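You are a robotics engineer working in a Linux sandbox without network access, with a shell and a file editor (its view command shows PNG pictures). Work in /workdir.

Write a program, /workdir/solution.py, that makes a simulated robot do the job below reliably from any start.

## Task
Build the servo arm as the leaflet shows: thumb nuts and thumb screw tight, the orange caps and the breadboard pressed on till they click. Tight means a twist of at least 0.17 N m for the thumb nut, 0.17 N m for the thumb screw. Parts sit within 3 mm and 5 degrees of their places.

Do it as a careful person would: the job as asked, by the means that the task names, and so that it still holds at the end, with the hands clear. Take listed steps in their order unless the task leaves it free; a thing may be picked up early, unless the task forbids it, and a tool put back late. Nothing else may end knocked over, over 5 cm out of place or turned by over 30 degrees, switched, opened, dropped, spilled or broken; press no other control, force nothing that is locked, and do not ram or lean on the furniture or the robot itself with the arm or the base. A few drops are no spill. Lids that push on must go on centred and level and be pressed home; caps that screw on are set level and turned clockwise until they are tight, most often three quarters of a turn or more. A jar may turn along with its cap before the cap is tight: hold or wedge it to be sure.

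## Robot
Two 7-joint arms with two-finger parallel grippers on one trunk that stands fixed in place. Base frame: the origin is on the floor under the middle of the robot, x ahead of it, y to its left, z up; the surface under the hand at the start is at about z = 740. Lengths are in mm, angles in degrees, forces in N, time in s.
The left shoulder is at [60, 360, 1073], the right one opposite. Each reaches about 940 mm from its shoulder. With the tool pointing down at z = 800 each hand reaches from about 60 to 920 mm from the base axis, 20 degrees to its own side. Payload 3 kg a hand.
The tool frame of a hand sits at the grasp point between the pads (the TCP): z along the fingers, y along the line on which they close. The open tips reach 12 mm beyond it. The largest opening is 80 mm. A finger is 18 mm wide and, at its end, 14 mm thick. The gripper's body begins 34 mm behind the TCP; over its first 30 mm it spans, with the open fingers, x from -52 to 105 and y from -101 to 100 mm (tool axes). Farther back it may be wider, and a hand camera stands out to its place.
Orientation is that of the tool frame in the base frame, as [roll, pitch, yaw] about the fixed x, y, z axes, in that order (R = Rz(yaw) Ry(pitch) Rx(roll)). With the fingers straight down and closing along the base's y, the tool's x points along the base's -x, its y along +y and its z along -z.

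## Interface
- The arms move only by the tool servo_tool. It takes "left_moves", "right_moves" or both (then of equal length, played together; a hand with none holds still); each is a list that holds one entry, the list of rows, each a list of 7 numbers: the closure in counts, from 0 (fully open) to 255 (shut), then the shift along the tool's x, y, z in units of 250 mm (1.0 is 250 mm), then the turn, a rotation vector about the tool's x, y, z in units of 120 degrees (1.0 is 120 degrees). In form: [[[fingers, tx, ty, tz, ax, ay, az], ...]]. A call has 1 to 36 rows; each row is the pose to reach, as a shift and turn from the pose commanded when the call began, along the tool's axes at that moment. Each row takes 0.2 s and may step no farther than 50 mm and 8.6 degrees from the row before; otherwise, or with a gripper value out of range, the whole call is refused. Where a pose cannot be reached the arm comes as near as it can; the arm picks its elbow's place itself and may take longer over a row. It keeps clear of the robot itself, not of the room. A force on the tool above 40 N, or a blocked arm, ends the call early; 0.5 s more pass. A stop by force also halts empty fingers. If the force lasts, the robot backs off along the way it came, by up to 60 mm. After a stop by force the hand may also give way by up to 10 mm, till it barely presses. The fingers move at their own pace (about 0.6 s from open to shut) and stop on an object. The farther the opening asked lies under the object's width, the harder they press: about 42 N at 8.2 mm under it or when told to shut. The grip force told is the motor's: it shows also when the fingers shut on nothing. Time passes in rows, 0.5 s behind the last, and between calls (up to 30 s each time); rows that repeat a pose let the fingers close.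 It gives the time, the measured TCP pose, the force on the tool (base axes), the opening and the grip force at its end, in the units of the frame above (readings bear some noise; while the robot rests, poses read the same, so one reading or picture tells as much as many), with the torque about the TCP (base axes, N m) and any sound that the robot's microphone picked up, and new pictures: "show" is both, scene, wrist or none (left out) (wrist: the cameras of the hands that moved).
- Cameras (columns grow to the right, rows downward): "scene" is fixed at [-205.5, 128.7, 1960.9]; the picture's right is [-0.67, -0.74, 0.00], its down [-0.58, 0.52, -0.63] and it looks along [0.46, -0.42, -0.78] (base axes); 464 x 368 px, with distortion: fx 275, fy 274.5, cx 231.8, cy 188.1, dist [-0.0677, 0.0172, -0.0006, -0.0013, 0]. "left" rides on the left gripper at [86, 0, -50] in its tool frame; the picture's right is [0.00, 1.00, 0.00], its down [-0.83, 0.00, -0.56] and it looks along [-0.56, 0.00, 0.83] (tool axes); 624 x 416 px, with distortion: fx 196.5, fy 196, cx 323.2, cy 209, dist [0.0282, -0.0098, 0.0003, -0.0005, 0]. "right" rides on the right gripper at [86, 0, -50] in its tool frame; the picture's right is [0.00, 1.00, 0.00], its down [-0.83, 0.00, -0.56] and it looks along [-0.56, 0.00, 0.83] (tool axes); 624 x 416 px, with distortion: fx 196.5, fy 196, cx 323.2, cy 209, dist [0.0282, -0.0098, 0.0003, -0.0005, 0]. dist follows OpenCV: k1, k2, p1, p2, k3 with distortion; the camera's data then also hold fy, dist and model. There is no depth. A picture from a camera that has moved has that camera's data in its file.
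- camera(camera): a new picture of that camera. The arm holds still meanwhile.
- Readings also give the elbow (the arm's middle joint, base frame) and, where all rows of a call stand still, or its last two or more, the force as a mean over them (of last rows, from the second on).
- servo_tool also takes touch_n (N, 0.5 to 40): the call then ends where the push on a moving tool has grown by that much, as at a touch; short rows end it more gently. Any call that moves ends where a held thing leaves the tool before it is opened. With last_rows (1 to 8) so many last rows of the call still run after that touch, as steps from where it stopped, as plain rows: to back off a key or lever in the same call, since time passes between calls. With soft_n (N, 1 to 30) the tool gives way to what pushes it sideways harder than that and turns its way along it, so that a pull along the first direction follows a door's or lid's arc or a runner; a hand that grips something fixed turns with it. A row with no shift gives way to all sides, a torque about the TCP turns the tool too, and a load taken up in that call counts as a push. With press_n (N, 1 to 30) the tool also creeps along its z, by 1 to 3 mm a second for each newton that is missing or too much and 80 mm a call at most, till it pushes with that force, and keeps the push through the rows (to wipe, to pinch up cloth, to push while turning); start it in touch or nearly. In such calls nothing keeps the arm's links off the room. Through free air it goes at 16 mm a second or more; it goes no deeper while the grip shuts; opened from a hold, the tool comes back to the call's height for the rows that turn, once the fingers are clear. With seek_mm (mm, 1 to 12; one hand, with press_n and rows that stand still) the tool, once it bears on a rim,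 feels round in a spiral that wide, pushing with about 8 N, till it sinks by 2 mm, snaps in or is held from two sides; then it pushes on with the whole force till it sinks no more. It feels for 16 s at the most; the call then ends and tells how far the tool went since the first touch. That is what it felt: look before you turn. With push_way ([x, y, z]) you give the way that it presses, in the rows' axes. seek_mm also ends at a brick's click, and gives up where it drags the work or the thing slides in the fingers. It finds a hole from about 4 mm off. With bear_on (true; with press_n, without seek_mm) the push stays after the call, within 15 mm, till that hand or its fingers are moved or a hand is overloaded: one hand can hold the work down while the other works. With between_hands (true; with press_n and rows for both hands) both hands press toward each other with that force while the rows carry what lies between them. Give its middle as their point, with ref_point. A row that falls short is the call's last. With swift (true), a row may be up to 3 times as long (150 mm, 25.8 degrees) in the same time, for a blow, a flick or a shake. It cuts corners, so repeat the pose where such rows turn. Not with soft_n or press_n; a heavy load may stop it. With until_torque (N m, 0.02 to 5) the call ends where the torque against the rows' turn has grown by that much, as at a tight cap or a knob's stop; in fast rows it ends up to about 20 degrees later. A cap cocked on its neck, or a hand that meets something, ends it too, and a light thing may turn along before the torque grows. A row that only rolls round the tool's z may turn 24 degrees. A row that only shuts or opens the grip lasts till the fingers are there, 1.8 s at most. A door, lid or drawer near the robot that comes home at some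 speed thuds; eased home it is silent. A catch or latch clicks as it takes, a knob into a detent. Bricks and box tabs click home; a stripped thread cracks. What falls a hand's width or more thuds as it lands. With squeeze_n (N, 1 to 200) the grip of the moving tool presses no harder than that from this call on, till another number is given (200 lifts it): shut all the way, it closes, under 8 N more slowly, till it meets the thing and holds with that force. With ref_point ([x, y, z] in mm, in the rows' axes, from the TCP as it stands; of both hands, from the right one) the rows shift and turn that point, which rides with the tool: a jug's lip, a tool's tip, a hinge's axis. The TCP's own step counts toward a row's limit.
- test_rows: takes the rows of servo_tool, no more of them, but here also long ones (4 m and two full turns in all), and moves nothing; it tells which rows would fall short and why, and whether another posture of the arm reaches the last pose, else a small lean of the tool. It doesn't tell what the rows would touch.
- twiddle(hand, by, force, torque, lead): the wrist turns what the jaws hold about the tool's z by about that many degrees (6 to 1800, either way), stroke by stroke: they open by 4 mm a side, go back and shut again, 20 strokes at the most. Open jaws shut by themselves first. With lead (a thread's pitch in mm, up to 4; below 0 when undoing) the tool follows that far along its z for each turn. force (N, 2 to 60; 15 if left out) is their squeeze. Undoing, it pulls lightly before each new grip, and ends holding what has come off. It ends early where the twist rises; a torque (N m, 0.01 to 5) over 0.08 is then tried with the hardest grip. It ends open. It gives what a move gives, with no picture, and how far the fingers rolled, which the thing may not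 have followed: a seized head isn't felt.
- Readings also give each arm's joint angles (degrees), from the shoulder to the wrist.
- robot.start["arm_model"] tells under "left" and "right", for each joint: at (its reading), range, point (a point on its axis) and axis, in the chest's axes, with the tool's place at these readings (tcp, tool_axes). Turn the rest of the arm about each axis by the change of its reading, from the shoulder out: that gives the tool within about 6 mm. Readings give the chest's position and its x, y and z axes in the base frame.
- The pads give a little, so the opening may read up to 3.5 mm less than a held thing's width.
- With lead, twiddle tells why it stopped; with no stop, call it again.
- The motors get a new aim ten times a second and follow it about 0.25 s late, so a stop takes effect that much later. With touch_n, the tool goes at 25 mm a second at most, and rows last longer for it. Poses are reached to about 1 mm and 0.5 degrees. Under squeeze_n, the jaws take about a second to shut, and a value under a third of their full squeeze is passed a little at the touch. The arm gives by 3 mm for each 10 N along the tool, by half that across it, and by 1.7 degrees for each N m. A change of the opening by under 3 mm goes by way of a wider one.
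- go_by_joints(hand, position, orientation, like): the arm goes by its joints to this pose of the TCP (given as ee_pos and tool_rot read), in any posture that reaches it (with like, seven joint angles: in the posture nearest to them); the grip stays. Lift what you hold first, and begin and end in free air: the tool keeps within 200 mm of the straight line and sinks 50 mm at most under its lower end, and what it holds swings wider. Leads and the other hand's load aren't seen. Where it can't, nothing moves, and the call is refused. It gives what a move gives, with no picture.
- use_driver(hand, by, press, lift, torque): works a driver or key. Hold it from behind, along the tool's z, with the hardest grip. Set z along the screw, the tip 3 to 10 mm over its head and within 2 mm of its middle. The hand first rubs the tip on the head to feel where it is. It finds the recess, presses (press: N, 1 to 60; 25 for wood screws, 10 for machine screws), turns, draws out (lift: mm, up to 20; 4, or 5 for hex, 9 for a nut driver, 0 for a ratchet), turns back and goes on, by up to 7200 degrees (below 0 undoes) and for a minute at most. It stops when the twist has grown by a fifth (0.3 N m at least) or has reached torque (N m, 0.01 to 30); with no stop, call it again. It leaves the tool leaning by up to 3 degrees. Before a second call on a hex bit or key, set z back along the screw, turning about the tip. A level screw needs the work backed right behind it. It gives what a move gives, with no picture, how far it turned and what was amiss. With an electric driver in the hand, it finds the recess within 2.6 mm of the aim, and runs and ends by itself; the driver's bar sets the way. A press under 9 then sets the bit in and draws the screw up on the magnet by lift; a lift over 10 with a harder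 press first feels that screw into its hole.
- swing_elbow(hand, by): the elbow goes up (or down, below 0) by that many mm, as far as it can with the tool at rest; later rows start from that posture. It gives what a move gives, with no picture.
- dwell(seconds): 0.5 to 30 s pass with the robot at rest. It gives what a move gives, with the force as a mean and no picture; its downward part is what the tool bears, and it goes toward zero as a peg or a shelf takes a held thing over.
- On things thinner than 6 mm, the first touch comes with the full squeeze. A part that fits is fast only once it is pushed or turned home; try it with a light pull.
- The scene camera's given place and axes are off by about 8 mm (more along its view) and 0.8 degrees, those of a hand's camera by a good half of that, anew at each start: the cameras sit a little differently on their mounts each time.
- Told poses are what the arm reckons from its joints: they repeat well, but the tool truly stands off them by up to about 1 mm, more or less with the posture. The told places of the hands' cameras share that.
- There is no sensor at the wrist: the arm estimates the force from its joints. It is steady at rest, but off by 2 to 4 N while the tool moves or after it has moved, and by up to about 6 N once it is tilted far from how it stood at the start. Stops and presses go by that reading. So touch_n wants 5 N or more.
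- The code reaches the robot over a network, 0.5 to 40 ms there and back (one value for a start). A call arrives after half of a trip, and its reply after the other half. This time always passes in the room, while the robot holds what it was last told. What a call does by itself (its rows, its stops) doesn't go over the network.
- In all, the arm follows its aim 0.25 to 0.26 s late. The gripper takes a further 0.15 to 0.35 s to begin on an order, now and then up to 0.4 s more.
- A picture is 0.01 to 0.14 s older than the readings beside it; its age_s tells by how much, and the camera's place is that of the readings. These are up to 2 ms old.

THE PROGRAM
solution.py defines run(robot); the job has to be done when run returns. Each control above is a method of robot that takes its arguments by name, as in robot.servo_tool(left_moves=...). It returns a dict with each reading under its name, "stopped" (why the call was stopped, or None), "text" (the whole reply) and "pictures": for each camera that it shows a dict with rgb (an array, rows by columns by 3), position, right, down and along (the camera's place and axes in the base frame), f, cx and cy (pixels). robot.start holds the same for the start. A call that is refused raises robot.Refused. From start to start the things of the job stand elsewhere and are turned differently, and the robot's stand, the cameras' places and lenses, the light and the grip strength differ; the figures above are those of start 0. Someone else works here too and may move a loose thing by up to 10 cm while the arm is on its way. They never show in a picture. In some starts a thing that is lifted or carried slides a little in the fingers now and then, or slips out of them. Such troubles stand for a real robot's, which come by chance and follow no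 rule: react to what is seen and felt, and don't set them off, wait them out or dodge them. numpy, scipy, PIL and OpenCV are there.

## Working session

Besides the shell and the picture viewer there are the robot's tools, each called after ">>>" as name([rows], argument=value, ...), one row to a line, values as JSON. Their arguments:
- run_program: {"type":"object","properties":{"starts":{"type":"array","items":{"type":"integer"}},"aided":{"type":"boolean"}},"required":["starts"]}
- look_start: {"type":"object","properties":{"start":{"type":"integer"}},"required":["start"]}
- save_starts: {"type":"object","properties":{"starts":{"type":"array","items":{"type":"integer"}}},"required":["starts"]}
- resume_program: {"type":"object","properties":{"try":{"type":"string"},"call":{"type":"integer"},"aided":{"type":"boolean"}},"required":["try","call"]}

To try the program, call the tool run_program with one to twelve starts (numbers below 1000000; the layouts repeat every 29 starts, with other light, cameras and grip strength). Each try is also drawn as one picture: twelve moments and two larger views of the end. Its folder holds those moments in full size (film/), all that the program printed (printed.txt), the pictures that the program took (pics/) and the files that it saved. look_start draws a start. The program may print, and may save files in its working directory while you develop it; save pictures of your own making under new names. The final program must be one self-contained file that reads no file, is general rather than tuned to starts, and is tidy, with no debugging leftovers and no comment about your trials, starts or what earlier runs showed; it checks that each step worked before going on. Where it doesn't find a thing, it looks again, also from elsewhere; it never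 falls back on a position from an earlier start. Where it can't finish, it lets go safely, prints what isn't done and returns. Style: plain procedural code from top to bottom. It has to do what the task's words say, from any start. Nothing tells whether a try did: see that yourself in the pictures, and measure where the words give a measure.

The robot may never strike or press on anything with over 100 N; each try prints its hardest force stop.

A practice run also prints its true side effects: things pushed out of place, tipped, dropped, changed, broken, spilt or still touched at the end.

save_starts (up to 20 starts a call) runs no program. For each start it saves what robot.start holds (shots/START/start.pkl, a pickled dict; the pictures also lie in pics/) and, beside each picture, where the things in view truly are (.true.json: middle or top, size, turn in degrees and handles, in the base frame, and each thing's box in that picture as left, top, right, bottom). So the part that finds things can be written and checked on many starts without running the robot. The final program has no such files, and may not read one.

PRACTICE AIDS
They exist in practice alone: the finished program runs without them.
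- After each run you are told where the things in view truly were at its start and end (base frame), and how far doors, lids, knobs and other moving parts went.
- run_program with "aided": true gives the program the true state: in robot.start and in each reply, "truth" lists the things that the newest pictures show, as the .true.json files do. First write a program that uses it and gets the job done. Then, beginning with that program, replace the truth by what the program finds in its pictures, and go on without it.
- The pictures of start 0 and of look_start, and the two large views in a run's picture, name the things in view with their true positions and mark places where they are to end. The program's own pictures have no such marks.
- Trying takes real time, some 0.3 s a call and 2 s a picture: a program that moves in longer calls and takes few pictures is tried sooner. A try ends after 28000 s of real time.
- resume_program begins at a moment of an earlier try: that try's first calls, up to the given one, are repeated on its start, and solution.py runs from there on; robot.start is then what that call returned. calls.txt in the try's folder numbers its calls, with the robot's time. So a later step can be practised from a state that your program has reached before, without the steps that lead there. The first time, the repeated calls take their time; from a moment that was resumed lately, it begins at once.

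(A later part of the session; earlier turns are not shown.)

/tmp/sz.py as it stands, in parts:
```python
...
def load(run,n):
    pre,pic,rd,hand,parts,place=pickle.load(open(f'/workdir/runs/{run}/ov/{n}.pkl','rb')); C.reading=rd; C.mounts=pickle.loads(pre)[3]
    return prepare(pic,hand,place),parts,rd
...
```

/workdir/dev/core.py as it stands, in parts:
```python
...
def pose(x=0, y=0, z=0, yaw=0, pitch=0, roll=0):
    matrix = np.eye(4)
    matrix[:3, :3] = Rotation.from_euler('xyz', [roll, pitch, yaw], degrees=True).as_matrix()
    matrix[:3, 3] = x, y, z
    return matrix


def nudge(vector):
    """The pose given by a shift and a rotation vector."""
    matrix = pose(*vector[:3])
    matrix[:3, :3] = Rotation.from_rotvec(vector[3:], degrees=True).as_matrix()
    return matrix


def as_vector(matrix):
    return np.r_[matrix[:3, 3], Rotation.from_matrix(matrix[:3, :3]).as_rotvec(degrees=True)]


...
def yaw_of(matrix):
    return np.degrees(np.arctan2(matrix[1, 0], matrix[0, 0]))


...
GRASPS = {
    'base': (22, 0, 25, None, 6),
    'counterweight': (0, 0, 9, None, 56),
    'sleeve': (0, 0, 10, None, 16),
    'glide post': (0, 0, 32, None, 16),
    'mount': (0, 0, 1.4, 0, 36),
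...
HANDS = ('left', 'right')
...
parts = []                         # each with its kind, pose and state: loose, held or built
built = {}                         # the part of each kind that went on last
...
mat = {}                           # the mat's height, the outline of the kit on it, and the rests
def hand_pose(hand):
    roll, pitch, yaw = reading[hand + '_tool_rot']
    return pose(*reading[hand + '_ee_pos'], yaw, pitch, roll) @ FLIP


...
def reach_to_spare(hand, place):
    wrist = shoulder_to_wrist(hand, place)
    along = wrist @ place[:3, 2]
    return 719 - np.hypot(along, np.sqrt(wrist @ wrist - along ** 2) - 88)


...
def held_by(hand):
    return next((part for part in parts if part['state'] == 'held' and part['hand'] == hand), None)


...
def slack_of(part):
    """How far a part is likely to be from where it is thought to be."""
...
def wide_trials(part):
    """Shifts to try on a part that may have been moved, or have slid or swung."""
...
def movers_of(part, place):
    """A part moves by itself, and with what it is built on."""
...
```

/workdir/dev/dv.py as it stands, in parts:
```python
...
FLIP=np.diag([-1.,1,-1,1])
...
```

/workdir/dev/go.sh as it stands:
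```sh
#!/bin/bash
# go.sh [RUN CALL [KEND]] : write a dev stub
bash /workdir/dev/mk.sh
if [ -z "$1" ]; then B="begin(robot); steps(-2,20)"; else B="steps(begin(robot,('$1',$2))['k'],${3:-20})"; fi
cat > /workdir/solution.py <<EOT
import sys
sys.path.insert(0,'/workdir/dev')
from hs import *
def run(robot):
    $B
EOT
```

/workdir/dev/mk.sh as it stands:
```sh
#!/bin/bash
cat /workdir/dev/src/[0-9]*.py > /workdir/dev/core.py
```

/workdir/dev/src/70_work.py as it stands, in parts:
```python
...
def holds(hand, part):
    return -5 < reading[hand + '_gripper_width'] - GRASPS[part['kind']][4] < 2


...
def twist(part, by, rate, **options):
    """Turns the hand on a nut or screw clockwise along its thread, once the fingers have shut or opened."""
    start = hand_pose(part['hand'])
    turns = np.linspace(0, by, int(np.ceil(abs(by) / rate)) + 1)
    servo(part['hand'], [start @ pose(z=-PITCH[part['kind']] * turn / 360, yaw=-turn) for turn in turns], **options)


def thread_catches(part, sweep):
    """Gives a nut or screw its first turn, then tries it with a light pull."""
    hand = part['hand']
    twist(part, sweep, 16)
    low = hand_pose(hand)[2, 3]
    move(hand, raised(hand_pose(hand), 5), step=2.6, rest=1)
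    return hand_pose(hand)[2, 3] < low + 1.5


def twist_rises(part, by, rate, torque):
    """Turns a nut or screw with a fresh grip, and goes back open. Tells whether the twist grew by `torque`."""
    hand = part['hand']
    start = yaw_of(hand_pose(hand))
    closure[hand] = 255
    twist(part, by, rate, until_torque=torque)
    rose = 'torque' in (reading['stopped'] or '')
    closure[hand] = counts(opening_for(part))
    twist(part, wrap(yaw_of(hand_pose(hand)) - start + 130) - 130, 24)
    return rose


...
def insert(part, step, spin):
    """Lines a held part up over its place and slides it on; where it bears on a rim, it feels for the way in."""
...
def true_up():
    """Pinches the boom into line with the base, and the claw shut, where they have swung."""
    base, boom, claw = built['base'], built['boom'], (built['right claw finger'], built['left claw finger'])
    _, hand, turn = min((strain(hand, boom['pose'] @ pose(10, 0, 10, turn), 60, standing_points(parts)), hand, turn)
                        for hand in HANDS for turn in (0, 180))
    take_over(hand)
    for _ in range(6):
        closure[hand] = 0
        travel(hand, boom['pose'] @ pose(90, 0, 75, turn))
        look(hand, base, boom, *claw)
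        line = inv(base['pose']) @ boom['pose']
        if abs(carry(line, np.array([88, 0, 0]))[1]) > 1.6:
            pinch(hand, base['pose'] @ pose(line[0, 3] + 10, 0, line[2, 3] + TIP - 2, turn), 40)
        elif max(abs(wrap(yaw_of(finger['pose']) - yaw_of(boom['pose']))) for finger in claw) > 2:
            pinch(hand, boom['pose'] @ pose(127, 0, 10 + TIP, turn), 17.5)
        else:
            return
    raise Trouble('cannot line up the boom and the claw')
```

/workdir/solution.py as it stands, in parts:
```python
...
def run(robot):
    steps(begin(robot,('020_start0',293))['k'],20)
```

```bash
cd /workdir/runs/024_start0; cut -c1-250 log.txt | head -75; cat /workdir/solution.py
```

```text
  294 move      r n1 [768.4 -63.3 867.7] y90 e[0.0 0.5 0.4] 0.0 F[0.1 -0.9 -0.5] Tz-0.03 w80.1/0.1 t433 1.2s 
  295 move      r n6 [619.7 -244.5 867.7] y60 e[0.0 0.1 -0.6] 0.2 F[-0.4 0.3 -0.7] Tz0.01 w80.1/0.0 t434 1.7s 
  296 move      r n2 [619.7 -244.5 836.8] y60 e[0.1 0.1 0.6] 0.1 F[-1.2 0.7 -0.8] Tz0.02 w80.1/0.1 t435 1.0s 
  LOOK 297 dz-0.15 mat749.7 SUB thumb screw 0.85 d[0.2 0.5 0.0] 2.0s
  298 move      r n5 [619.8 -244.0 814.7] y60 e[-0.2 -0.5 -0.4] 0.3 F[-0.8 1.2 -0.8] Tz0.01 w32.1/0.2 t438 1.6s 
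  299 move      r n5 [619.8 -244.0 789.7] y60 e[0.2 0.1 -0.1] 0.4 F[-0.3 0.3 0.2] Tz0.11 w32.1/0.0 t439 1.7s {'touch_n': 10}
  300 move      r n2 [619.8 -244.0 786.7] y60 e[-0.0 0.0 0.2] 0.2 F[0.1 -0.4 0.3] Tz0.11 w32.1/0.0 t440 0.9s 
  301 pick      r n4 [619.8 -244.0 786.9] y60 e[0.0 -0.1 0.0] 0.0 F[-1.5 0.2 0.2] Tz0.11 w23.8/42.4 t442 2.4s 
  302 move      r n6 [619.8 -244.1 890.8] y60 e[-0.3 0.0 0.1] 0.0 F[-1.2 -0.2 -1.4] Tz-0.05 w23.8/42.3 t444 2.7s 
  303 move      r n17 [769.1 -9.3 890.8] y-167 e[0.2 0.6 1.1] 0.4 F[-0.6 0.2 -0.8] Tz-0.06 w23.8/42.5 t447 6.1s 
  304 move      r n1 [769.1 -9.3 881.3] y-167 e[-0.5 -0.6 -1.4] 0.5 F[-0.7 -0.3 -0.2] Tz0.00 w23.8/42.1 t448 1.1s 
  LOOK 305 dz-0.02 mat749.6 SUB base 0.83 d[0.7 -0.8 0.1]; SUB boom 0.81 d[0.6 -0.5 0.1]; clamp:68; mount:62; count:76; count:65; pan s:86; horn:81; HELD thumb screw 0.55 d[-0.3 0.0 -0.2] r[0.0 0.4 0.0]; T-base[-1.0 0.8 0.2]0; T-boom[-0.3 0.8 0.4]0 3
  306 move      r n3 [768.4 -9.8 859.6] y-167 e[0.1 0.5 0.3] 0.3 F[0.2 -0.3 -0.7] Tz0.03 w23.8/42.5 t451 2.3s 
  LOOK 307 dz-0.08 mat749.6 SUB base 0.77 d[-0.1 0.3 0.0]; SUB boom 0.87 d[-0.2 0.4 0.0]; clamp:80; mount:77; count:78; count:57; pan s:65; horn:73; HELD thumb screw 0.62 d[-0.1 -0.0 -0.1] r[0.0 0.1 0.0]; glide:71; T-base[-0.7 0.9 0.1]0; T-boom[0.1 0
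  308 move      r n2 [768.8 -9.7 853.6] y-167 e[0.0 -0.1 0.6] 0.3 F[-1.1 -0.1 -0.5] Tz0.03 w23.8/41.7 t453 2.1s 
  309 move      r n5 [768.8 -9.8 848.6] y-168 e[-0.1 0.0 -0.3] 0.1 F[-0.5 -0.8 -1.1] Tz0.10 w23.8/41.9 t454 2.1s 
  310 move      r n2 [768.7 -9.8 838.3] y-168 e[0.3 -0.1 1.5] 0.0 F[-1.7 -2.2 3.2] Tz0.08 w23.8/42.1 t455 4.5s {'touch_n': 10}
  311 thread_ca r n16 [769.0 -9.9 839.3] y-48 e[-0.1 0.2 0.1] 0.4 F[-1.6 0.3 3.1] Tz0.09 w23.8/41.6 t459 34.5s 
  312 move      r n3 [768.9 -9.7 844.4] y-48 e[-0.1 -0.3 -3.0] 0.3 F[-1.8 -0.2 -3.0] Tz0.06 w23.8/42.0 t460 7.4s 
  313 move      r n3 [768.8 -10.0 857.6] y-48 e[0.4 0.2 1.0] 0.1 F[-0.1 -0.9 -3.7] Tz-0.04 w23.8/42.2 t461 5.0s 
  314 move      r n20 [768.9 -9.7 859.3] y107 e[0.3 0.0 -0.6] 0.4 F[-0.5 -0.8 -3.0] Tz0.06 w23.8/41.8 t466 22.6s 
  315 move      r n11 [768.8 -9.7 859.6] y-167 e[-0.2 -0.0 0.9] 0.3 F[-0.6 -0.9 -3.2] Tz0.01 w23.8/42.0 t469 12.2s 
  LOOK 316 dz0.16 mat749.7 SUB base 0.70 d[-0.1 -0.3 -0.1]; SUB boom 0.18 d[-0.1 -0.3 0.1]; clamp:25; mount:83; count:81; count:60; pan s:15; horn:0; HELD thumb screw 0.57 d[-0.1 -0.0 -0.0] r[-0.0 0.2 0.0]; glide:78; T-base[-1.0 1.1 0.3]0; T-boom[-2.
  317 move      r n2 [768.4 -9.5 853.8] y-167 e[-1.2 -0.3 0.8] 0.2 F[-0.9 0.3 -0.1] Tz0.04 w23.8/42.1 t471 6.9s 
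  318 insert    r n1 [768.0 -9.6 854.0] y-167 e[0.5 0.0 0.3] 0.2 F[-0.2 0.1 -0.8] Tz-0.01 w23.8/42.1 t472 1.4s 
  319 move      r n5 [768.5 -9.6 848.8] y-168 e[0.5 0.2 0.2] 0.0 F[-0.4 -0.6 0.4] Tz0.08 w23.8/41.8 t473 6.6s 
  320 move      r n3 [769.0 -9.4 838.5] y-168 e[-0.3 0.0 1.3] 0.1 F[-1.0 -1.0 3.8] Tz0.03 w23.8/42.3 t474 8.0s {'touch_n': 10}
  321 thread_ca r n16 [768.7 -9.4 839.3] y-48 e[0.9 -0.2 0.1] 0.4 F[-2.2 -0.1 2.6] Tz-0.10 w23.8/42.0 t478 34.8s 
  322 move      r n3 [769.6 -9.6 844.4] y-47 e[-0.8 0.5 -2.8] 0.3 F[-0.3 -0.3 -3.3] Tz-0.14 w23.8/42.4 t479 6.6s 
  323 move      r n3 [768.8 -9.1 857.8] y-47 e[0.4 -0.4 -0.4] 0.2 F[-0.4 -0.1 -3.5] Tz-0.18 w23.8/42.3 t480 6.3s 
  324 move      r n20 [768.7 -9.5 859.0] y113 e[-0.7 0.2 0.5] 0.2 F[0.5 -0.2 -3.2] Tz-0.09 w23.8/42.2 t485 24.3s 
  325 move      r n10 [768.4 -9.5 859.8] y-167 e[0.1 0.1 0.2] 0.3 F[-0.7 -0.6 -2.5] Tz0.07 w23.8/41.9 t487 14.9s 
  LOOK 326 dz-0.24 mat749.5 SUB base 0.71 d[-0.1 0.2 0.0]; SUB boom 0.18 d[-0.2 -0.0 0.0]; clamp:23; mount:77; count:75; count:54; pan s:14; horn:0; HELD thumb screw 0.65 d[-0.1 -0.0 -0.0] r[-0.0 0.2 0.0]; glide:74; T-base[-0.8 1.2 0.0]0; T-boom[-3.2
  327 move      r n2 [768.4 -9.4 853.6] y-167 e[-0.1 -1.1 -0.1] 0.4 F[-0.8 0.4 -0.9] Tz0.20 w23.8/41.9 t489 6.8s 
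  328 insert    r n1 [768.3 -9.7 853.6] y-167 e[-0.5 0.8 0.1] 0.5 F[-0.9 -0.4 -2.1] Tz0.16 w23.8/42.0 t490 1.1s 
  329 insert    r n1 [768.2 -9.2 853.6] y-167 e[-0.2 -0.3 -0.6] 0.3 F[-0.3 0.6 -0.4] Tz0.17 w23.8/42.0 t491 1.1s 
  330 insert    r n1 [768.3 -9.4 853.4] y-167 e[0.0 0.1 0.8] 0.1 F[-0.9 0.2 -0.5] Tz0.14 w23.8/42.6 t492 1.0s 
  331 move      r n5 [768.3 -9.3 848.6] y-167 e[0.2 -0.2 0.2] 0.0 F[-0.4 -0.3 -0.1] Tz0.18 w23.8/42.2 t493 2.2s 
  332 move      r n3 [768.5 -9.5 838.3] y-167 e[0.0 -0.1 1.7] 0.1 F[-0.7 -0.5 3.0] Tz0.13 w23.8/42.0 t494 5.5s {'touch_n': 10}
  333 thread_ca r n16 [768.5 -9.6 839.5] y-47 e[1.2 0.0 -0.2] 0.4 F[-0.5 -0.3 4.0] Tz0.06 w23.8/41.9 t498 29.0s 
  334 move      r n3 [769.7 -9.6 844.3] y-48 e[-0.7 -0.3 -2.8] 0.3 F[0.0 -1.0 -3.3] Tz-0.03 w23.8/41.8 t499 6.5s 
  335 move      r n3 [769.0 -9.9 857.6] y-47 e[-0.1 0.4 0.4] 0.2 F[-1.4 -0.4 -4.8] Tz0.03 w23.8/41.8 t500 5.9s 
  336 move      r n20 [768.5 -9.4 859.1] y113 e[0.2 -0.3 0.2] 0.3 F[-0.2 -0.5 -2.9] Tz-0.07 w23.8/41.1 t505 23.0s 
  337 move      r n10 [768.4 -9.4 859.6] y-167 e[-0.5 0.7 0.9] 0.5 F[-0.1 -0.7 -1.2] Tz-0.04 w23.8/42.2 t507 14.0s 
  LOOK 338 dz0.30 mat749.8 SUB base 0.71 d[0.2 -0.2 0.0]; SUB boom 0.88 d[0.3 0.8 0.6]; clamp:43; mount:83; count:77; count:70; pan s:46; horn:38; HELD thumb screw 0.61 d[-0.0 0.0 -0.0] r[-0.0 0.1 0.0]; glide:51; T-base[-1.0 1.0 0.3]0; T-boom[-0.4 0.
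  339 move      r n2 [768.5 -9.7 854.0] y-167 e[-0.3 -0.6 0.8] 0.1 F[-0.9 1.1 -0.8] Tz-0.03 w23.8/41.7 t509 1.9s 
  340 insert    r n1 [768.4 -9.9 854.2] y-167 e[-0.2 0.5 -1.0] 0.5 F[-1.1 -0.4 -0.8] Tz0.08 w23.8/42.0 t510 1.2s 
  341 insert    r n1 [768.4 -9.6 853.8] y-167 e[0.6 -0.5 0.4] 0.2 F[-1.3 0.9 -0.3] Tz0.05 w23.8/41.4 t511 1.0s 
  342 insert    r n1 [768.6 -9.8 854.1] y-167 e[-0.2 0.3 0.4] 0.4 F[-0.3 -0.5 -0.7] Tz0.06 w23.8/42.2 t512 0.9s 
  343 move      r n5 [768.4 -9.5 849.0] y-167 e[-0.2 -0.1 -0.1] 0.1 F[-0.3 -0.5 -1.7] Tz0.09 w23.8/42.5 t513 2.1s 
  344 move      r n3 [768.2 -9.6 838.7] y-167 e[0.1 0.2 1.3] 0.1 F[-1.4 -1.8 1.4] Tz0.28 w23.8/41.9 t514 4.7s {'touch_n': 10}
  345 thread_ca r n16 [768.3 -9.4 839.5] y-47 e[0.8 -0.6 -0.1] 0.5 F[-1.4 1.0 3.5] Tz0.10 w23.8/42.0 t518 32.1s 
  346 move      r n3 [769.1 -10.0 844.4] y-47 e[-0.3 0.2 -1.8] 0.4 F[-0.9 0.1 -2.7] Tz-0.01 w23.8/42.0 t519 5.1s 
  347 move      r n2 [768.8 -9.8 858.0] y-47 e[0.4 0.1 0.4] 0.1 F[-0.6 0.4 -4.4] Tz-0.02 w23.8/42.6 t520 4.4s 
  348 move      r n2 [769.2 -9.7 891.5] y-47 e[-0.3 -0.1 0.1] 0.1 F[-0.6 0.8 -3.2] Tz0.01 w23.8/42.2 t521 2.7s 
  349 move      r n14 [619.6 -244.0 891.5] y60 e[-1.0 0.2 1.1] 0.5 F[0.6 1.2 -2.2] Tz-0.02 w23.8/41.5 t524 6.1s 
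    ! 350 servo_tool stops so far: 1, the hardest at 40 N | stopped in row 5 (right hand): the force on the tool passed its limit at 40 N (the readings are from after the stop); the commanded pose is now the measured one
  350 move      r n5 [619.6 -244.0 809.3] y60 e[6.3 3.0 30.9] 0.8 F[-0.6 0.0 0.7] Tz0.08 w24.0/42.2 t526 3.0s 
    ! 351 servo_tool stops so far: 1, the hardest at 40 N | stopped in row 3 (right hand): TOUCH
  351 move      r n19 [619.6 -244.0 786.8] y60 e[5.9 2.7 53.5] 0.6 F[-1.4 -1.2 -1.1] Tz0.05 w24.0/41.6 t527 2.4s {'touch_n': 8}
    ! 352 servo_tool stops so far: 1, the hardest at 40 N
  352 let_go    r n3 [625.5 -241.3 840.3] y60 e[0.2 0.3 0.7] 0.0 F[-0.1 0.6 0.9] Tz0.00 w33.0/0.1 t528 2.3s 
    ! 353 servo_tool stops so far: 1, the hardest at 40 N
  353 move      r n6 [625.7 -241.0 881.0] y60 e[-0.5 -0.9 -1.1] 0.1 F[-1.6 0.0 -3.0] Tz0.03 w33.0/0.1 t530 2.8s 
    ! 354 servo_tool stops so far: 1, the hardest at 40 N
  LOOK 354 dz-0.09 mat749.7 ?claw :18; SUB thumb screw 0.31 d[0.4 -0.4 -0.0] 1.8s
    ! 355 servo_tool stops so far: 1, the hardest at 40 N
  355 move      r n1 [620.2 -244.4 867.8] y60 e[0.3 0.2 -0.4] 0.3 F[-1.7 0.3 -0.2] Tz0.07 w80.1/0.1 t532 1.2s 
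    ! 356 servo_tool stops so far: 1, the hardest at 40 N
  356 move      r n2 [620.2 -244.4 836.6] y60 e[0.0 -0.0 -0.2] 0.3 F[-0.6 0.8 -0.5] Tz0.13 w80.1/0.1 t533 1.3s 
    ! 357 servo_tool stops so far: 1, the hardest at 40 N
  LOOK 357 dz-0.10 mat749.6 ?claw :33; SUB thumb screw 0.23 d[0.2 0.2 0.0] 1.7s
  SEARCH thumb screw 357 missing []
=== presearch call 357 t 534 real 419
    ! 358 servo_tool stops so far: 1, the hardest at 40 N
import sys
sys.path.insert(0,'/workdir/dev')
from hs import *
def run(robot):
    steps(begin(robot,('020_start0',293))['k'],20)
```

View /workdir/runs/024_start0/film.png

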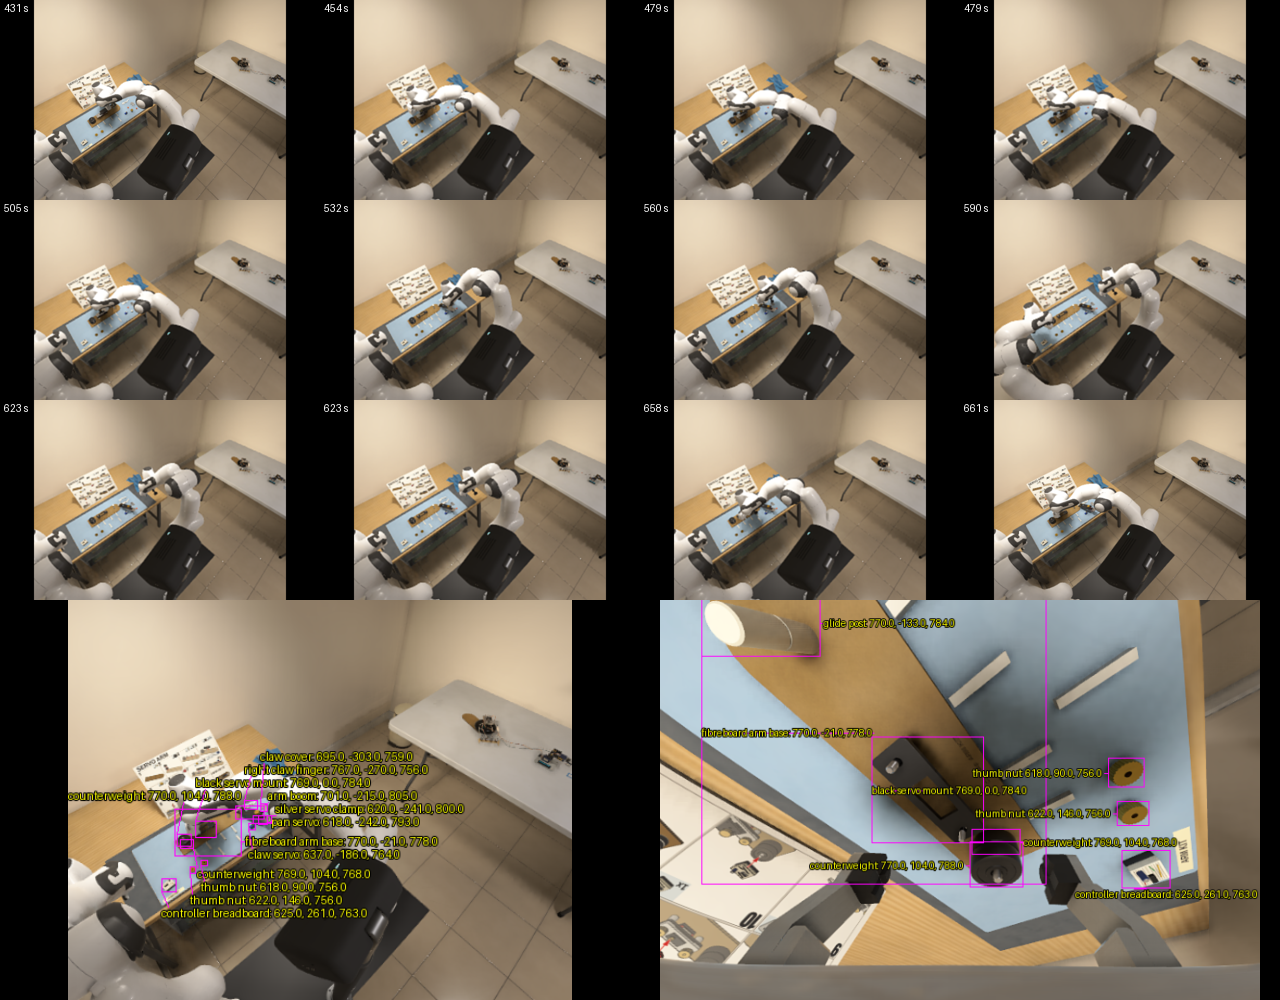

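```bash
cd /workdir/runs; for s in 1 2 4; do grep -A1 "thread_ca" 023_start$s/log.txt | grep -v "^--" | cut -c1-130; done; grep -A1 "thread_ca" 0{17,18,19,21,22}_start0/log.txt | grep " move" | cut -c1-150
```

```text
  259 thread_ca l n16 [769.6 42.1 817.0] y170 e[-0.4 -0.1 -0.2] 0.3 F[2.0 -0.3 0.7] Tz0.02 w23.6/33.9 t379 18.0s 
  260 move      l n3 [769.2 42.0 821.8] y170 e[0.0 0.0 -5.0] 0.1 F[5.1 -2.5 -5.8] Tz0.00 w23.6/33.7 t380 3.8s 
  311 thread_ca r n9 [768.1 -42.5 816.2] y30 e[-0.3 -0.1 -0.2] 0.7 F[-1.4 0.0 3.8] Tz-0.13 w24.2/34.0 t491 6.8s 
  312 move      r n3 [767.8 -42.6 821.0] y30 e[0.0 0.0 -5.0] 0.2 F[3.3 1.9 -5.3] Tz-0.10 w24.2/33.7 t492 3.0s 
  450 thread_ca r n16 [768.3 -9.1 837.4] y-47 e[0.7 -0.6 0.1] 0.3 F[-1.7 -2.8 -1.7] Tz-0.36 w23.9/34.1 t706 24.3s 
  451 move      r n3 [769.0 -9.7 842.5] y-47 e[-0.3 0.4 -4.5] 0.4 F[2.3 -1.3 -9.4] Tz-0.31 w23.9/34.2 t708 7.2s 
  334 thread_ca l n16 [770.9 41.6 817.6] y170 e[1.0 0.5 -0.6] 0.6 F[2.8 1.6 0.8] Tz0.02 w23.4/37.1 t504 15.1s 
  335 move      l n3 [771.9 42.1 822.0] y170 e[-0.5 0.0 -4.9] 0.2 F[0.7 1.1 -8.5] Tz0.02 w23.4/36.9 t505 5.8s 
  380 thread_ca r n9 [770.0 -43.1 817.3] y30 e[-0.5 0.1 -0.2] 0.4 F[-4.7 0.5 4.5] Tz0.05 w24.2/37.6 t612 7.1s 
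  381 move      r n3 [769.5 -43.0 822.1] y30 e[0.1 0.0 -5.0] 0.2 F[0.0 3.1 -4.4] Tz0.03 w24.2/36.9 t613 3.5s 
  520 thread_ca r n16 [771.8 -11.0 838.5] y-47 e[-0.3 0.2 -0.3] 0.5 F[1.0 0.1 5.3] Tz-0.07 w23.8/36.8 t823 25.7s 
  521 move      r n3 [771.5 -10.8 843.2] y-48 e[-0.1 -0.2 -4.8] 0.3 F[2.1 0.5 -4.2] Tz-0.11 w23.8/36.5 t824 5.5s 
  280 thread_ca l n16 [768.1 42.8 816.9] y170 e[0.2 -0.3 -0.3] 0.5 F[-2.3 -0.3 2.2] Tz0.01 w23.5/31.1 t415 16.1s 
  281 move      l n3 [768.3 42.5 821.6] y170 e[0.0 0.0 -5.0] 0.1 F[0.5 -1.7 -4.7] Tz-0.01 w23.5/31.0 t416 4.1s 
  330 thread_ca r n9 [766.4 -42.0 817.5] y30 e[0.6 0.2 -0.1] 0.3 F[-0.7 -2.3 3.7] Tz0.05 w24.0/31.1 t521 7.9s 
  331 move      r n3 [767.0 -41.8 822.4] y30 e[-0.2 -0.1 -5.0] 0.3 F[4.2 -1.1 -4.6] Tz0.04 w24.0/31.6 t522 4.4s 
  469 thread_ca r n16 [767.9 -10.9 837.7] y-47 e[0.3 -0.3 0.2] 0.4 F[1.1 -1.9 2.0] Tz0.10 w23.8/30.7 t735 30.9s 
  470 move      r n3 [768.2 -11.2 842.9] y-48 e[-0.3 -0.1 -4.9] 0.3 F[1.4 -1.9 -6.8] Tz0.15 w23.8/30.4 t736 6.0s 
```

```bash
cd /workdir/dev && python - <<'EOF'
s=open('src/70_work.py').read()
a='''    return hand_pose(hand)[2, 3] < low + 1.5
'''
b='''    if hand_pose(hand)[2, 3] < low + 1.5:
        return True
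    twist(part, -sweep, 16)
    return False
'''
assert a in s; s=s.replace(a,b).replace('"""Gives a nut or screw its first turn, then tries it with a light pull."""','"""Gives a nut or screw its first turn and tries it with a light pull; if it gives, turns it back."""')
open('src/70_work.py','w').write(s)
EOF
bash mk.sh; cat > dry.py <<'EOF'
"""dry run with an ideal robot: only catches code errors"""
import sys; sys.path.insert(0,'/workdir/dev')
from dv import *
rng=np.random.default_rng(int(sys.argv[1]) if sys.argv[1:] else 0)
class M:
    class Refused(Exception): pass
    def __init__(s): s.P={'left':pose(660,217,1000),'right':pose(540,-214,1000)}; s.w={'left':80,'right':80}; s.n=0; s.start=s.read('',None)
    def read(s,text,stop):
        r=dict(text=text,stopped=stop)
        for h in HANDS:
            T=s.P[h]@FLIP; r[h+'_ee_pos']=list(T[:3,3]); r[h+'_tool_rot']=list(Rotation.from_matrix(T[:3,:3]).as_euler('xyz',degrees=True)); r[h+'_gripper_width']=s.w[h]
        return r
    def servo_tool(s,**k):
        s.n+=1; h='left' if 'left_moves' in k else 'right'; rows=np.array(k[h+'_moves'][0]); assert 1<=len(rows)<=36
        v=np.vstack([np.zeros(6),rows[:,1:]*np.repeat([250,120],3)])
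        for a,b in zip(v,v[1:]):
            d=as_vector(inv(nudge(a))@nudge(b)); assert norm(d[:3])<=50 and (norm(d[3:])<=8.6 or (norm(d[3:5])<1e-3 and abs(d[5])<=24.01)),(d,sys._getframe(3).f_code.co_name)
        f=[sys._getframe(i).f_code.co_name for i in range(1,5)]; stop=None
        if 'until_torque' in k and rng.random()<.7: stop='the torque grew'
        if not (f[2]=='thread_catches' and f[1]=='move') and not stop: s.P[h]=s.P[h]@FLIP@nudge(v[-1])@FLIP
        s.w[h]=80*(1-rows[-1,0]/255)
        if rows[-1,0]==255: s.w[h]=GRASPS[(held_by(h) or CUR[0])['kind']][4]-.5
        return s.read('heard: snap' if k.get('touch_n') else '',stop)
CUR=[None]; _pick=C.pick
def pick(part,*a): CUR[0]=part; return _pick(part,*a)
C.pick=pick
NT=[0]
def look(hand,*sub):
    if held_by(hand): held_by(hand)['pose']=hand_pose(hand)@held_by(hand)['grip']
    for p in C.parts: p['seen']=.8; wide_trials(p); movers_of(p,hand_pose(hand)); slack_of(p)
    if sys._getframe(1).f_code.co_name=='true_up':
        NT[0]+=1; b=C.built
        b['boom']['pose']=b['base']['pose']@pose(58.5,2.5*(NT[0]==1),62); b['left claw finger']['pose']=b['boom']['pose']@pose(87.9,13.15,12,4*(NT[0]<3))
        print('true_up',hand,hand_pose(hand)[:3,3],yaw_of(hand_pose(hand)),reach_to_spare(hand,hand_pose(hand)))
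C.look=look
def survey():
    p,b,m,mo=pickle.load(open('/tmp/sv0.pkl','rb')); C.parts[:]=p; C.built.update(b); C.mat.update(m)
C.survey=survey
m=M(); C.run(m); print(m.n,'calls')
EOF
python dry.py 0 && bash go.sh && cat ../solution.py
```

```text
Stopped: cannot get the thumb nut to its place
Not fitted: thumb nut, thumb nut, horn, boom, thumb screw, claw servo, right claw finger, left claw finger, cover, cap, cap, breadboard
526 calls
import sys
sys.path.insert(0,'/workdir/dev')
from hs import *
def run(robot):
    begin(robot); steps(-2,20)
```

```bash
cd /workdir/dev && sed -i "s/(f\[2\]=='thread_catches' and f\[1\]=='move')/('thread_catches' in f and 'move' in f)/" dry.py && python dry.py 0
```

```text
true_up right [ 768.73 -168.5   885.99] 89.99833078593316 72.54278049996742
true_up right [ 771.23 -168.5   885.99] 89.99833078593318 70.1302207307292
true_up right [ 768.73 -168.5   885.99] 89.99833078593319 72.54279004659577
The servo arm is built.
426 calls
```

>>> run_program(starts=[3,5,6,8], aided=true)

```text
start 3: the program ran to its end; ended at 1657 s after 1088 calls; force stops 0; side effects: none; picture: runs/025_start3/film.png
truly, at the start (base frame, mm): fibreboard arm base middle [794.0, -11.0, 778.0], turned -90.0 degrees; counterweight middle [767.0, 215.0, 759.0], turned -90.0 degrees; spacer sleeve middle [625.0, 212.0, 761.0], turned -90.0 degrees; counterweight middle [853.0, 219.0, 759.0], turned -90.0 degrees; spacer sleeve middle [693.0, 265.0, 761.0], turned -90.0 degrees; black servo mount middle [694.0, 75.0, 759.0], turned -90.0 degrees; pan servo middle [694.0, 190.0, 771.0], turned -98.0 degrees; silver servo clamp middle [694.0, -65.0, 761.0], turned -90.0 degrees; glide post middle [770.0, 281.0, 775.0], turned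 -90.0 degrees; servo horn middle [623.0, -168.0, 757.0], turned -70.0 degrees; arm boom middle [624.0, -29.0, 772.0], turned -90.0 degrees; claw servo middle [690.0, -170.0, 764.0], turned -80.0 degrees; left claw finger middle [831.0, -255.0, 756.0], turned -90.0 degrees; right claw finger middle [770.0, -255.0, 756.0], turned -90.0 degrees; claw cover middle [698.0, -288.0, 759.0], turned -90.0 degrees; thumb nut middle [622.0, 105.0, 756.0], turned -90.0 degrees
truly, at the end (base frame, mm): fibreboard arm base middle [771.0, -27.0, 778.0], turned -90.0 degrees; counterweight middle [771.0, 98.0, 768.0], turned -105.0 degrees; spacer sleeve middle [771.0, 35.0, 770.0], turned -107.0 degrees; counterweight middle [771.0, 98.0, 788.0], turned -105.0 degrees; spacer sleeve middle [770.0, -49.0, 770.0], turned -102.0 degrees; black servo mount middle [770.0, -7.0, 784.0], turned -90.0 degrees; pan servo middle [770.0, -7.0, 783.0], turned -91.0 degrees; silver servo clamp middle [770.0, -7.0, 791.0], turned -90.0 degrees; glide post middle [770.0, -140.0, 784.0], turned -102.0 degrees; servo horn middle [769.0, -17.0, 807.0], turned -90.0 degrees; arm boom middle [770.0, -87.0, 826.0], turned -89.0 degrees; claw servo middle [765.0, -118.0, 815.0], turned -90.0 degrees; left claw finger middle [784.0, -174.0, 830.0], turned -89.0 degrees; right claw finger middle [758.0, -174.0, 830.0], turned -89.0 degrees; claw cover middle [771.0, -140.0, 831.0], turned -89.0 degrees; thumb nut middle [771.0, 35.0, 801.0], turned 13.0 degrees

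start 5: the program ran to its end; ended at 992 s after 684 calls; force stops 0; side effects: none; picture: runs/025_start5/film.png
truly, at the start (base frame, mm): fibreboard arm base middle [790.0, -25.0, 778.0], turned -90.0 degrees; counterweight middle [762.0, 201.0, 759.0], turned -90.0 degrees; spacer sleeve middle [620.0, 197.0, 761.0], turned -90.0 degrees; counterweight middle [848.0, 205.0, 759.0], turned -90.0 degrees; spacer sleeve middle [688.0, 250.0, 761.0], turned -90.0 degrees; black servo mount middle [690.0, 60.0, 759.0], turned -90.0 degrees; pan servo middle [689.0, 175.0, 771.0], turned -98.0 degrees; silver servo clamp middle [690.0, -80.0, 761.0], turned -90.0 degrees; glide post middle [765.0, 267.0, 775.0], turned -90.0 degrees; servo horn middle [620.0, -183.0, 757.0], turned -70.0 degrees; arm boom middle [620.0, -44.0, 772.0], turned -90.0 degrees; claw servo middle [687.0, -185.0, 764.0], turned -80.0 degrees; left claw finger middle [828.0, -270.0, 756.0], turned -90.0 degrees; right claw finger middle [767.0, -270.0, 756.0], turned -90.0 degrees; claw cover middle [695.0, -303.0, 759.0], turned -90.0 degrees; thumb nut middle [618.0, 90.0, 756.0], turned -90.0 degrees
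truly, at the end (base frame, mm): fibreboard arm base middle [767.0, -16.0, 778.0], turned -90.0 degrees; counterweight middle [767.0, 110.0, 768.0], turned -91.0 degrees; spacer sleeve middle [767.0, 47.0, 770.0], turned -109.0 degrees; counterweight middle [767.0, 110.0, 788.0], turned -105.0 degrees; spacer sleeve middle [767.0, -37.0, 770.0], turned -104.0 degrees; black servo mount middle [767.0, 5.0, 784.0], turned -91.0 degrees; pan servo middle [767.0, 5.0, 783.0], turned -91.0 degrees; silver servo clamp middle [767.0, 5.0, 791.0], turned -91.0 degrees; glide post middle [767.0, -127.0, 784.0], turned -87.0 degrees; servo horn middle [620.0, -183.0, 757.0], turned -70.0 degrees; arm boom middle [620.0, -44.0, 772.0], turned -90.0 degrees; claw servo middle [687.0, -185.0, 764.0], turned -80.0 degrees; left claw finger middle [828.0, -270.0, 756.0], turned -90.0 degrees; right claw finger middle [767.0, -270.0, 756.0], turned -90.0 degrees; claw cover middle [695.0, -303.0, 759.0], turned -90.0 degrees; thumb nut middle [616.0, 94.0, 756.0], turned -90.0 degrees
Traceback (most recent call last):
  File "/workdir/dev/hs.py", line 98, in steps
    K[0]=k; C.carry_out(STEPS[k]); ckpt(STEPS[k]['kind'],k=k+1); rel()
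            ~~~~~~~~~~~^^^^^^^^^^
  File "/workdir/dev/core.py", line 1207, in carry_out
    raise Trouble('cannot get the ' + step['kind'] + ' to its place')
core.Trouble: cannot get the thumb nut to its place

start 6: the program ran to its end; ended at 1050 s after 689 calls; force stops 0; side effects: none; picture: runs/025_start6/film.png
truly, at the start (base frame, mm): fibreboard arm base middle [790.0, -25.0, 778.0], turned -90.0 degrees; counterweight middle [762.0, 201.0, 759.0], turned -90.0 degrees; spacer sleeve middle [620.0, 197.0, 761.0], turned -90.0 degrees; counterweight middle [848.0, 205.0, 759.0], turned -90.0 degrees; spacer sleeve middle [688.0, 250.0, 761.0], turned -90.0 degrees; black servo mount middle [690.0, 60.0, 759.0], turned -90.0 degrees; pan servo middle [689.0, 175.0, 771.0], turned -98.0 degrees; silver servo clamp middle [690.0, -80.0, 761.0], turned -90.0 degrees; glide post middle [765.0, 267.0, 775.0], turned -90.0 degrees; servo horn middle [620.0, -183.0, 757.0], turned -70.0 degrees; arm boom middle [620.0, -44.0, 772.0], turned -90.0 degrees; claw servo middle [687.0, -185.0, 764.0], turned -80.0 degrees; left claw finger middle [828.0, -270.0, 756.0], turned -90.0 degrees; right claw finger middle [767.0, -270.0, 756.0], turned -90.0 degrees; claw cover middle [695.0, -303.0, 759.0], turned -90.0 degrees; thumb nut middle [618.0, 90.0, 756.0], turned -90.0 degrees
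truly, at the end (base frame, mm): fibreboard arm base middle [745.0, -47.0, 781.0], turned -96.0 degrees; counterweight middle [756.0, 78.0, 771.0], turned -96.0 degrees; spacer sleeve middle [751.0, 15.0, 773.0], turned -118.0 degrees; counterweight middle [757.0, 78.0, 790.0], turned -112.0 degrees; spacer sleeve middle [742.0, -69.0, 773.0], turned -107.0 degrees; black servo mount middle [747.0, -26.0, 787.0], turned -96.0 degrees; pan servo middle [747.0, -26.0, 786.0], turned -96.0 degrees; silver servo clamp middle [747.0, -26.0, 794.0], turned -96.0 degrees; glide post middle [735.0, -158.0, 788.0], turned -113.0 degrees; servo horn middle [620.0, -183.0, 757.0], turned -70.0 degrees; arm boom middle [620.0, -44.0, 772.0], turned -90.0 degrees; claw servo middle [674.0, -187.0, 764.0], turned -59.0 degrees; left claw finger middle [828.0, -270.0, 756.0], turned -90.0 degrees; right claw finger middle [767.0, -270.0, 756.0], turned -90.0 degrees; claw cover middle [695.0, -303.0, 759.0], turned -90.0 degrees; thumb nut middle [623.0, 95.0, 756.0], turned -76.0 degrees
Traceback (most recent call last):
  File "/workdir/dev/hs.py", line 98, in steps
    K[0]=k; C.carry_out(STEPS[k]); ckpt(STEPS[k]['kind'],k=k+1); rel()
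            ~~~~~~~~~~~^^^^^^^^^^
  File "/workdir/dev/core.py", line 1207, in carry_out
    raise Trouble('cannot get the ' + step['kind'] + ' to its place')
core.Trouble: cannot get the thumb nut to its place

start 8: the program ran to its end; ended at 377 s after 246 calls; force stops 0; side effects: none; picture: runs/025_start8/film.png
truly, at the start (base frame, mm): fibreboard arm base middle [790.0, -25.0, 778.0], turned -90.0 degrees; counterweight middle [762.0, 201.0, 759.0], turned -90.0 degrees; spacer sleeve middle [620.0, 197.0, 761.0], turned -90.0 degrees; counterweight middle [848.0, 205.0, 759.0], turned -90.0 degrees; spacer sleeve middle [688.0, 250.0, 761.0], turned -90.0 degrees; black servo mount middle [690.0, 60.0, 759.0], turned -90.0 degrees; pan servo middle [689.0, 175.0, 771.0], turned -98.0 degrees; silver servo clamp middle [690.0, -80.0, 761.0], turned -90.0 degrees; glide post middle [765.0, 267.0, 775.0], turned -90.0 degrees; servo horn middle [620.0, -183.0, 757.0], turned -70.0 degrees; arm boom middle [620.0, -44.0, 772.0], turned -90.0 degrees; claw servo middle [687.0, -185.0, 764.0], turned -80.0 degrees; left claw finger middle [828.0, -270.0, 756.0], turned -90.0 degrees; right claw finger middle [767.0, -270.0, 756.0], turned -90.0 degrees; claw cover middle [695.0, -303.0, 759.0], turned -90.0 degrees; thumb nut middle [618.0, 90.0, 756.0], turned -90.0 degrees
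truly, at the end (base frame, mm): fibreboard arm base middle [770.0, -19.0, 778.0], turned -90.0 degrees; counterweight middle [770.0, 105.0, 768.0], turned -90.0 degrees; spacer sleeve middle [770.0, 43.0, 770.0], turned -107.0 degrees; counterweight middle [770.0, 106.0, 788.0], turned -105.0 degrees; spacer sleeve middle [770.0, -42.0, 770.0], turned -106.0 degrees; black servo mount middle [770.0, 1.0, 784.0], turned -91.0 degrees; pan servo middle [770.0, 2.0, 783.0], turned -90.0 degrees; silver servo clamp middle [693.0, -81.0, 761.0], turned -93.0 degrees; glide post middle [769.0, -132.0, 784.0], turned -120.0 degrees; servo horn middle [620.0, -183.0, 757.0], turned -70.0 degrees; arm boom middle [620.0, -44.0, 772.0], turned -90.0 degrees; claw servo middle [687.0, -185.0, 764.0], turned -80.0 degrees; left claw finger middle [828.0, -270.0, 756.0], turned -90.0 degrees; right claw finger middle [767.0, -270.0, 756.0], turned -90.0 degrees; claw cover middle [695.0, -303.0, 759.0], turned -90.0 degrees; thumb nut middle [618.0, 90.0, 756.0], turned -90.0 degrees
try_step
    if not direct or not insert(part, step, yaw_of(goal) - yaw_of(seat(step, host))):
                         ~~~~~~^^^^^^^^^^^^^^^^^^^^^^^^^^^^^^^^^^^^^^^^^^^^^^^^^^^^^
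  File "/workdir/dev/core.py", line 1131, in insert
    travel(hand, aim(slide + 30))
    ~~~~~~^^^^^^^^^^^^^^^^^^^^^^^
  File "/workdir/dev/core.py", line 381, in travel
    move(hand, raised(start, height - start[2, 3]), step=20)
    ~~~~^^^^^^^^^^^^^^^^^^^^^^^^^^^^^^^^^^^^^^^^^^^^^^^^^^^^
  File "/workdir/dev/core.py", line 335, in move
    return all(servo(hand, places[k:k + 20], **options) for k in range(0, len(places), 20))
  File "/workdir/dev/core.py", line 335, in <genexpr>
    return all(servo(hand, places[k:k + 20], **options) for k in range(0, len(places), 20))
               ~~~~~^^^^^^^^^^^^^^^^^^^^^^^^^^^^^^^^^^^
  File "/workdir/dev/hs.py", line 22, in servo
    t0=time.time(); ok=_servo(hand,places,**o); r=C.reading; e=hand_pose(hand)[:3,3]-places[-1][:3,3]; a=as_vector(inv(places[-1])@hand_pose(hand))[3:]
                       ~~~~~~^^^^^^^^^^^^^^^^^
  File "/workdir/dev/core.py", line 319, in servo
    raise Dropped
core.Dropped

During handling of the above exception, another exception occurred:

Traceback (most recent call last):
  File "/workdir/dev/hs.py", line 98, in steps
    K[0]=k; C.carry_out(STEPS[k]); ckpt(STEPS[k]['kind'],k=k+1); rel()
            ~~~~~~~~~~~^^^^^^^^^^
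  File "/workdir/dev/core.py", line 1206, in carry_out
    search_mat(step['kind'])
    ~~~~~~~~~~^^^^^^^^^^^^^^
  File "/workdir/dev/hs.py", line 88, in search_mat
    log('  FOUND',[(p['kind'],f1(p['pose'][:3,3]),round(yaw_of(p['pose'])),truth_err([p])) for p in C.parts if id(p) not in old],'missing',missing_kinds()); alltruth()
                                                                                                                                                             ~~~~~~~~^^
  File "/workdir/dev/hs.py", line 82, in alltruth
    log('  TRUTH',' | '.join(f"{t['name'][-12:]} {t['centre']} y{t['yaw']:.0f} t{t['tilt']}" for t in (v[-1] for v in TRUTH.values())))
                  ~~~~~~~~~~^^^^^^^^^^^^^^^^^^^^^^^^^^^^^^^^^^^^^^^^^^^^^^^^^^^^^^^^^^^^^^^^^^^^^^^^^^^^^^^^^^^^^^^^^^^^^^^^^^^^^^^^^^
  File "/workdir/dev/hs.py", line 82, in <genexpr>
    log('  TRUTH',' | '.join(f"{t['name'][-12:]} {t['centre']} y{t['yaw']:.0f} t{t['tilt']}" for t in (v[-1] for v in TRUTH.values())))
                                                                 ~^^^^^^^
KeyError: 'yaw'
```

```bash
cd /workdir/runs; for s in 3 5 6 8; do echo "#### $s"; grep -E "^===|SEARCH|FOUND|left the tool|heard|FAILED|DONE" 025_start$s/log.txt | cut -c1-220; done
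```

```text
#### 3
=== survey call 28 t 40 real 116
=== base call 44 t 86 real 158
  SEARCH counterweight 49 missing []
=== presearch call 49 t 97 real 169
  FOUND [('counterweight', '[748.4 192.5 748.3]', 0, ['T-count[-0.6 0.5 -0.2]0'])] missing []
=== counterweight call 96 t 165 real 255
=== counterweight call 117 t 191 real 291
=== sleeve call 141 t 223 real 339
=== sleeve call 163 t 252 real 377
=== glide post call 201 t 311 real 445
=== mount call 224 t 338 real 489
=== pan servo call 251 t 375 real 540
=== clamp call 275 t 408 real 588
=== thumb nut call 667 t 1002 real 2179
=== thumb nut call 792 t 1221 real 2781
=== horn call 811 t 1247 real 2815
=== boom call 848 t 1292 real 2867
=== thumb screw call 899 t 1406 real 3161
=== claw servo call 920 t 1433 real 3201
=== right claw finger call 941 t 1459 real 3230
=== left claw finger call 963 t 1486 real 3263
=== cover call 987 t 1514 real 3296
    ! 1002 servo_tool heard: snap | stopped in row 8 (right hand): TOUCH
=== cap call 1005 t 1540 real 3340
    ! 1026 servo_tool heard: snap | stopped in row 9 (right hand): TOUCH
=== cap call 1029 t 1572 real 3399
    ! 1051 servo_tool heard: snap | stopped in row 8 (left hand): TOUCH
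=== breadboard call 1054 t 1608 real 3453
DONE
#### 5
=== survey call 28 t 38 real 114
=== base call 38 t 82 real 147
  SEARCH counterweight 43 missing []
=== presearch call 43 t 91 real 156
  FOUND [('counterweight', '[734.5 213.7 749.2]', 0, ['T-count[-0.5 0.7 0.7]0'])] missing []
=== counterweight call 92 t 164 real 245
=== counterweight call 111 t 191 real 278
=== sleeve call 130 t 218 real 321
=== sleeve call 150 t 250 real 361
=== glide post call 191 t 312 real 434
=== mount call 213 t 344 real 469
=== pan servo call 236 t 372 real 513
=== clamp call 269 t 414 real 576
FAILED Traceback (most recent call last):
#### 6
=== survey call 28 t 42 real 114
=== base call 39 t 88 real 145
=== counterweight call 59 t 120 real 183
=== counterweight call 83 t 149 real 221
=== sleeve call 108 t 180 real 267
=== sleeve call 127 t 209 real 306
=== glide post call 164 t 268 real 378
=== mount call 185 t 299 real 412
=== pan servo call 207 t 327 real 447
=== clamp call 235 t 364 real 490
  SEARCH thumb nut 379 missing ['thumb nut']
=== presearch call 379 t 573 real 1039
  FOUND [('thumb nut', '[618.0 90.0 749.7]', 0, ['T-thumb[-0.0 -0.0 0.7]0'])] missing []
  SEARCH thumb nut 451 missing ['thumb nut']
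=== presearch call 451 t 679 real 1297
  FOUND [('thumb nut', '[623.3 89.7 749.7]', 0, ['T-thumb[0.3 -0.3 0.7]0'])] missing []
FAILED Traceback (most recent call last):
#### 8
=== survey call 28 t 40 real 115
=== base call 39 t 84 real 150
=== counterweight call 59 t 115 real 185
=== counterweight call 82 t 143 real 225
=== sleeve call 104 t 170 real 266
=== sleeve call 125 t 199 real 303
=== glide post call 164 t 259 real 381
=== mount call 184 t 289 real 415
=== pan servo call 208 t 318 real 452
    ! 218 servo_tool stopped in row 4 (right hand): the held thing left the tool; the commanded pose is now the measured one
  SEARCH clamp 218 missing ['clamp']
=== presearch call 218 t 336 real 469
  FOUND [('clamp', '[693.0 -80.8 756.5]', 87, ['T-clamp[0.0 0.2 -0.5]-0'])] missing []
FAILED Traceback (most recent call last):
    log('  FOUND',[(p['kind'],f1(p['pose'][:3,3]),round(yaw_of(p['pose'])),truth_err([p])) for p in C.parts if id(p) not in old],'missing',missing_kinds()); alltruth()
```

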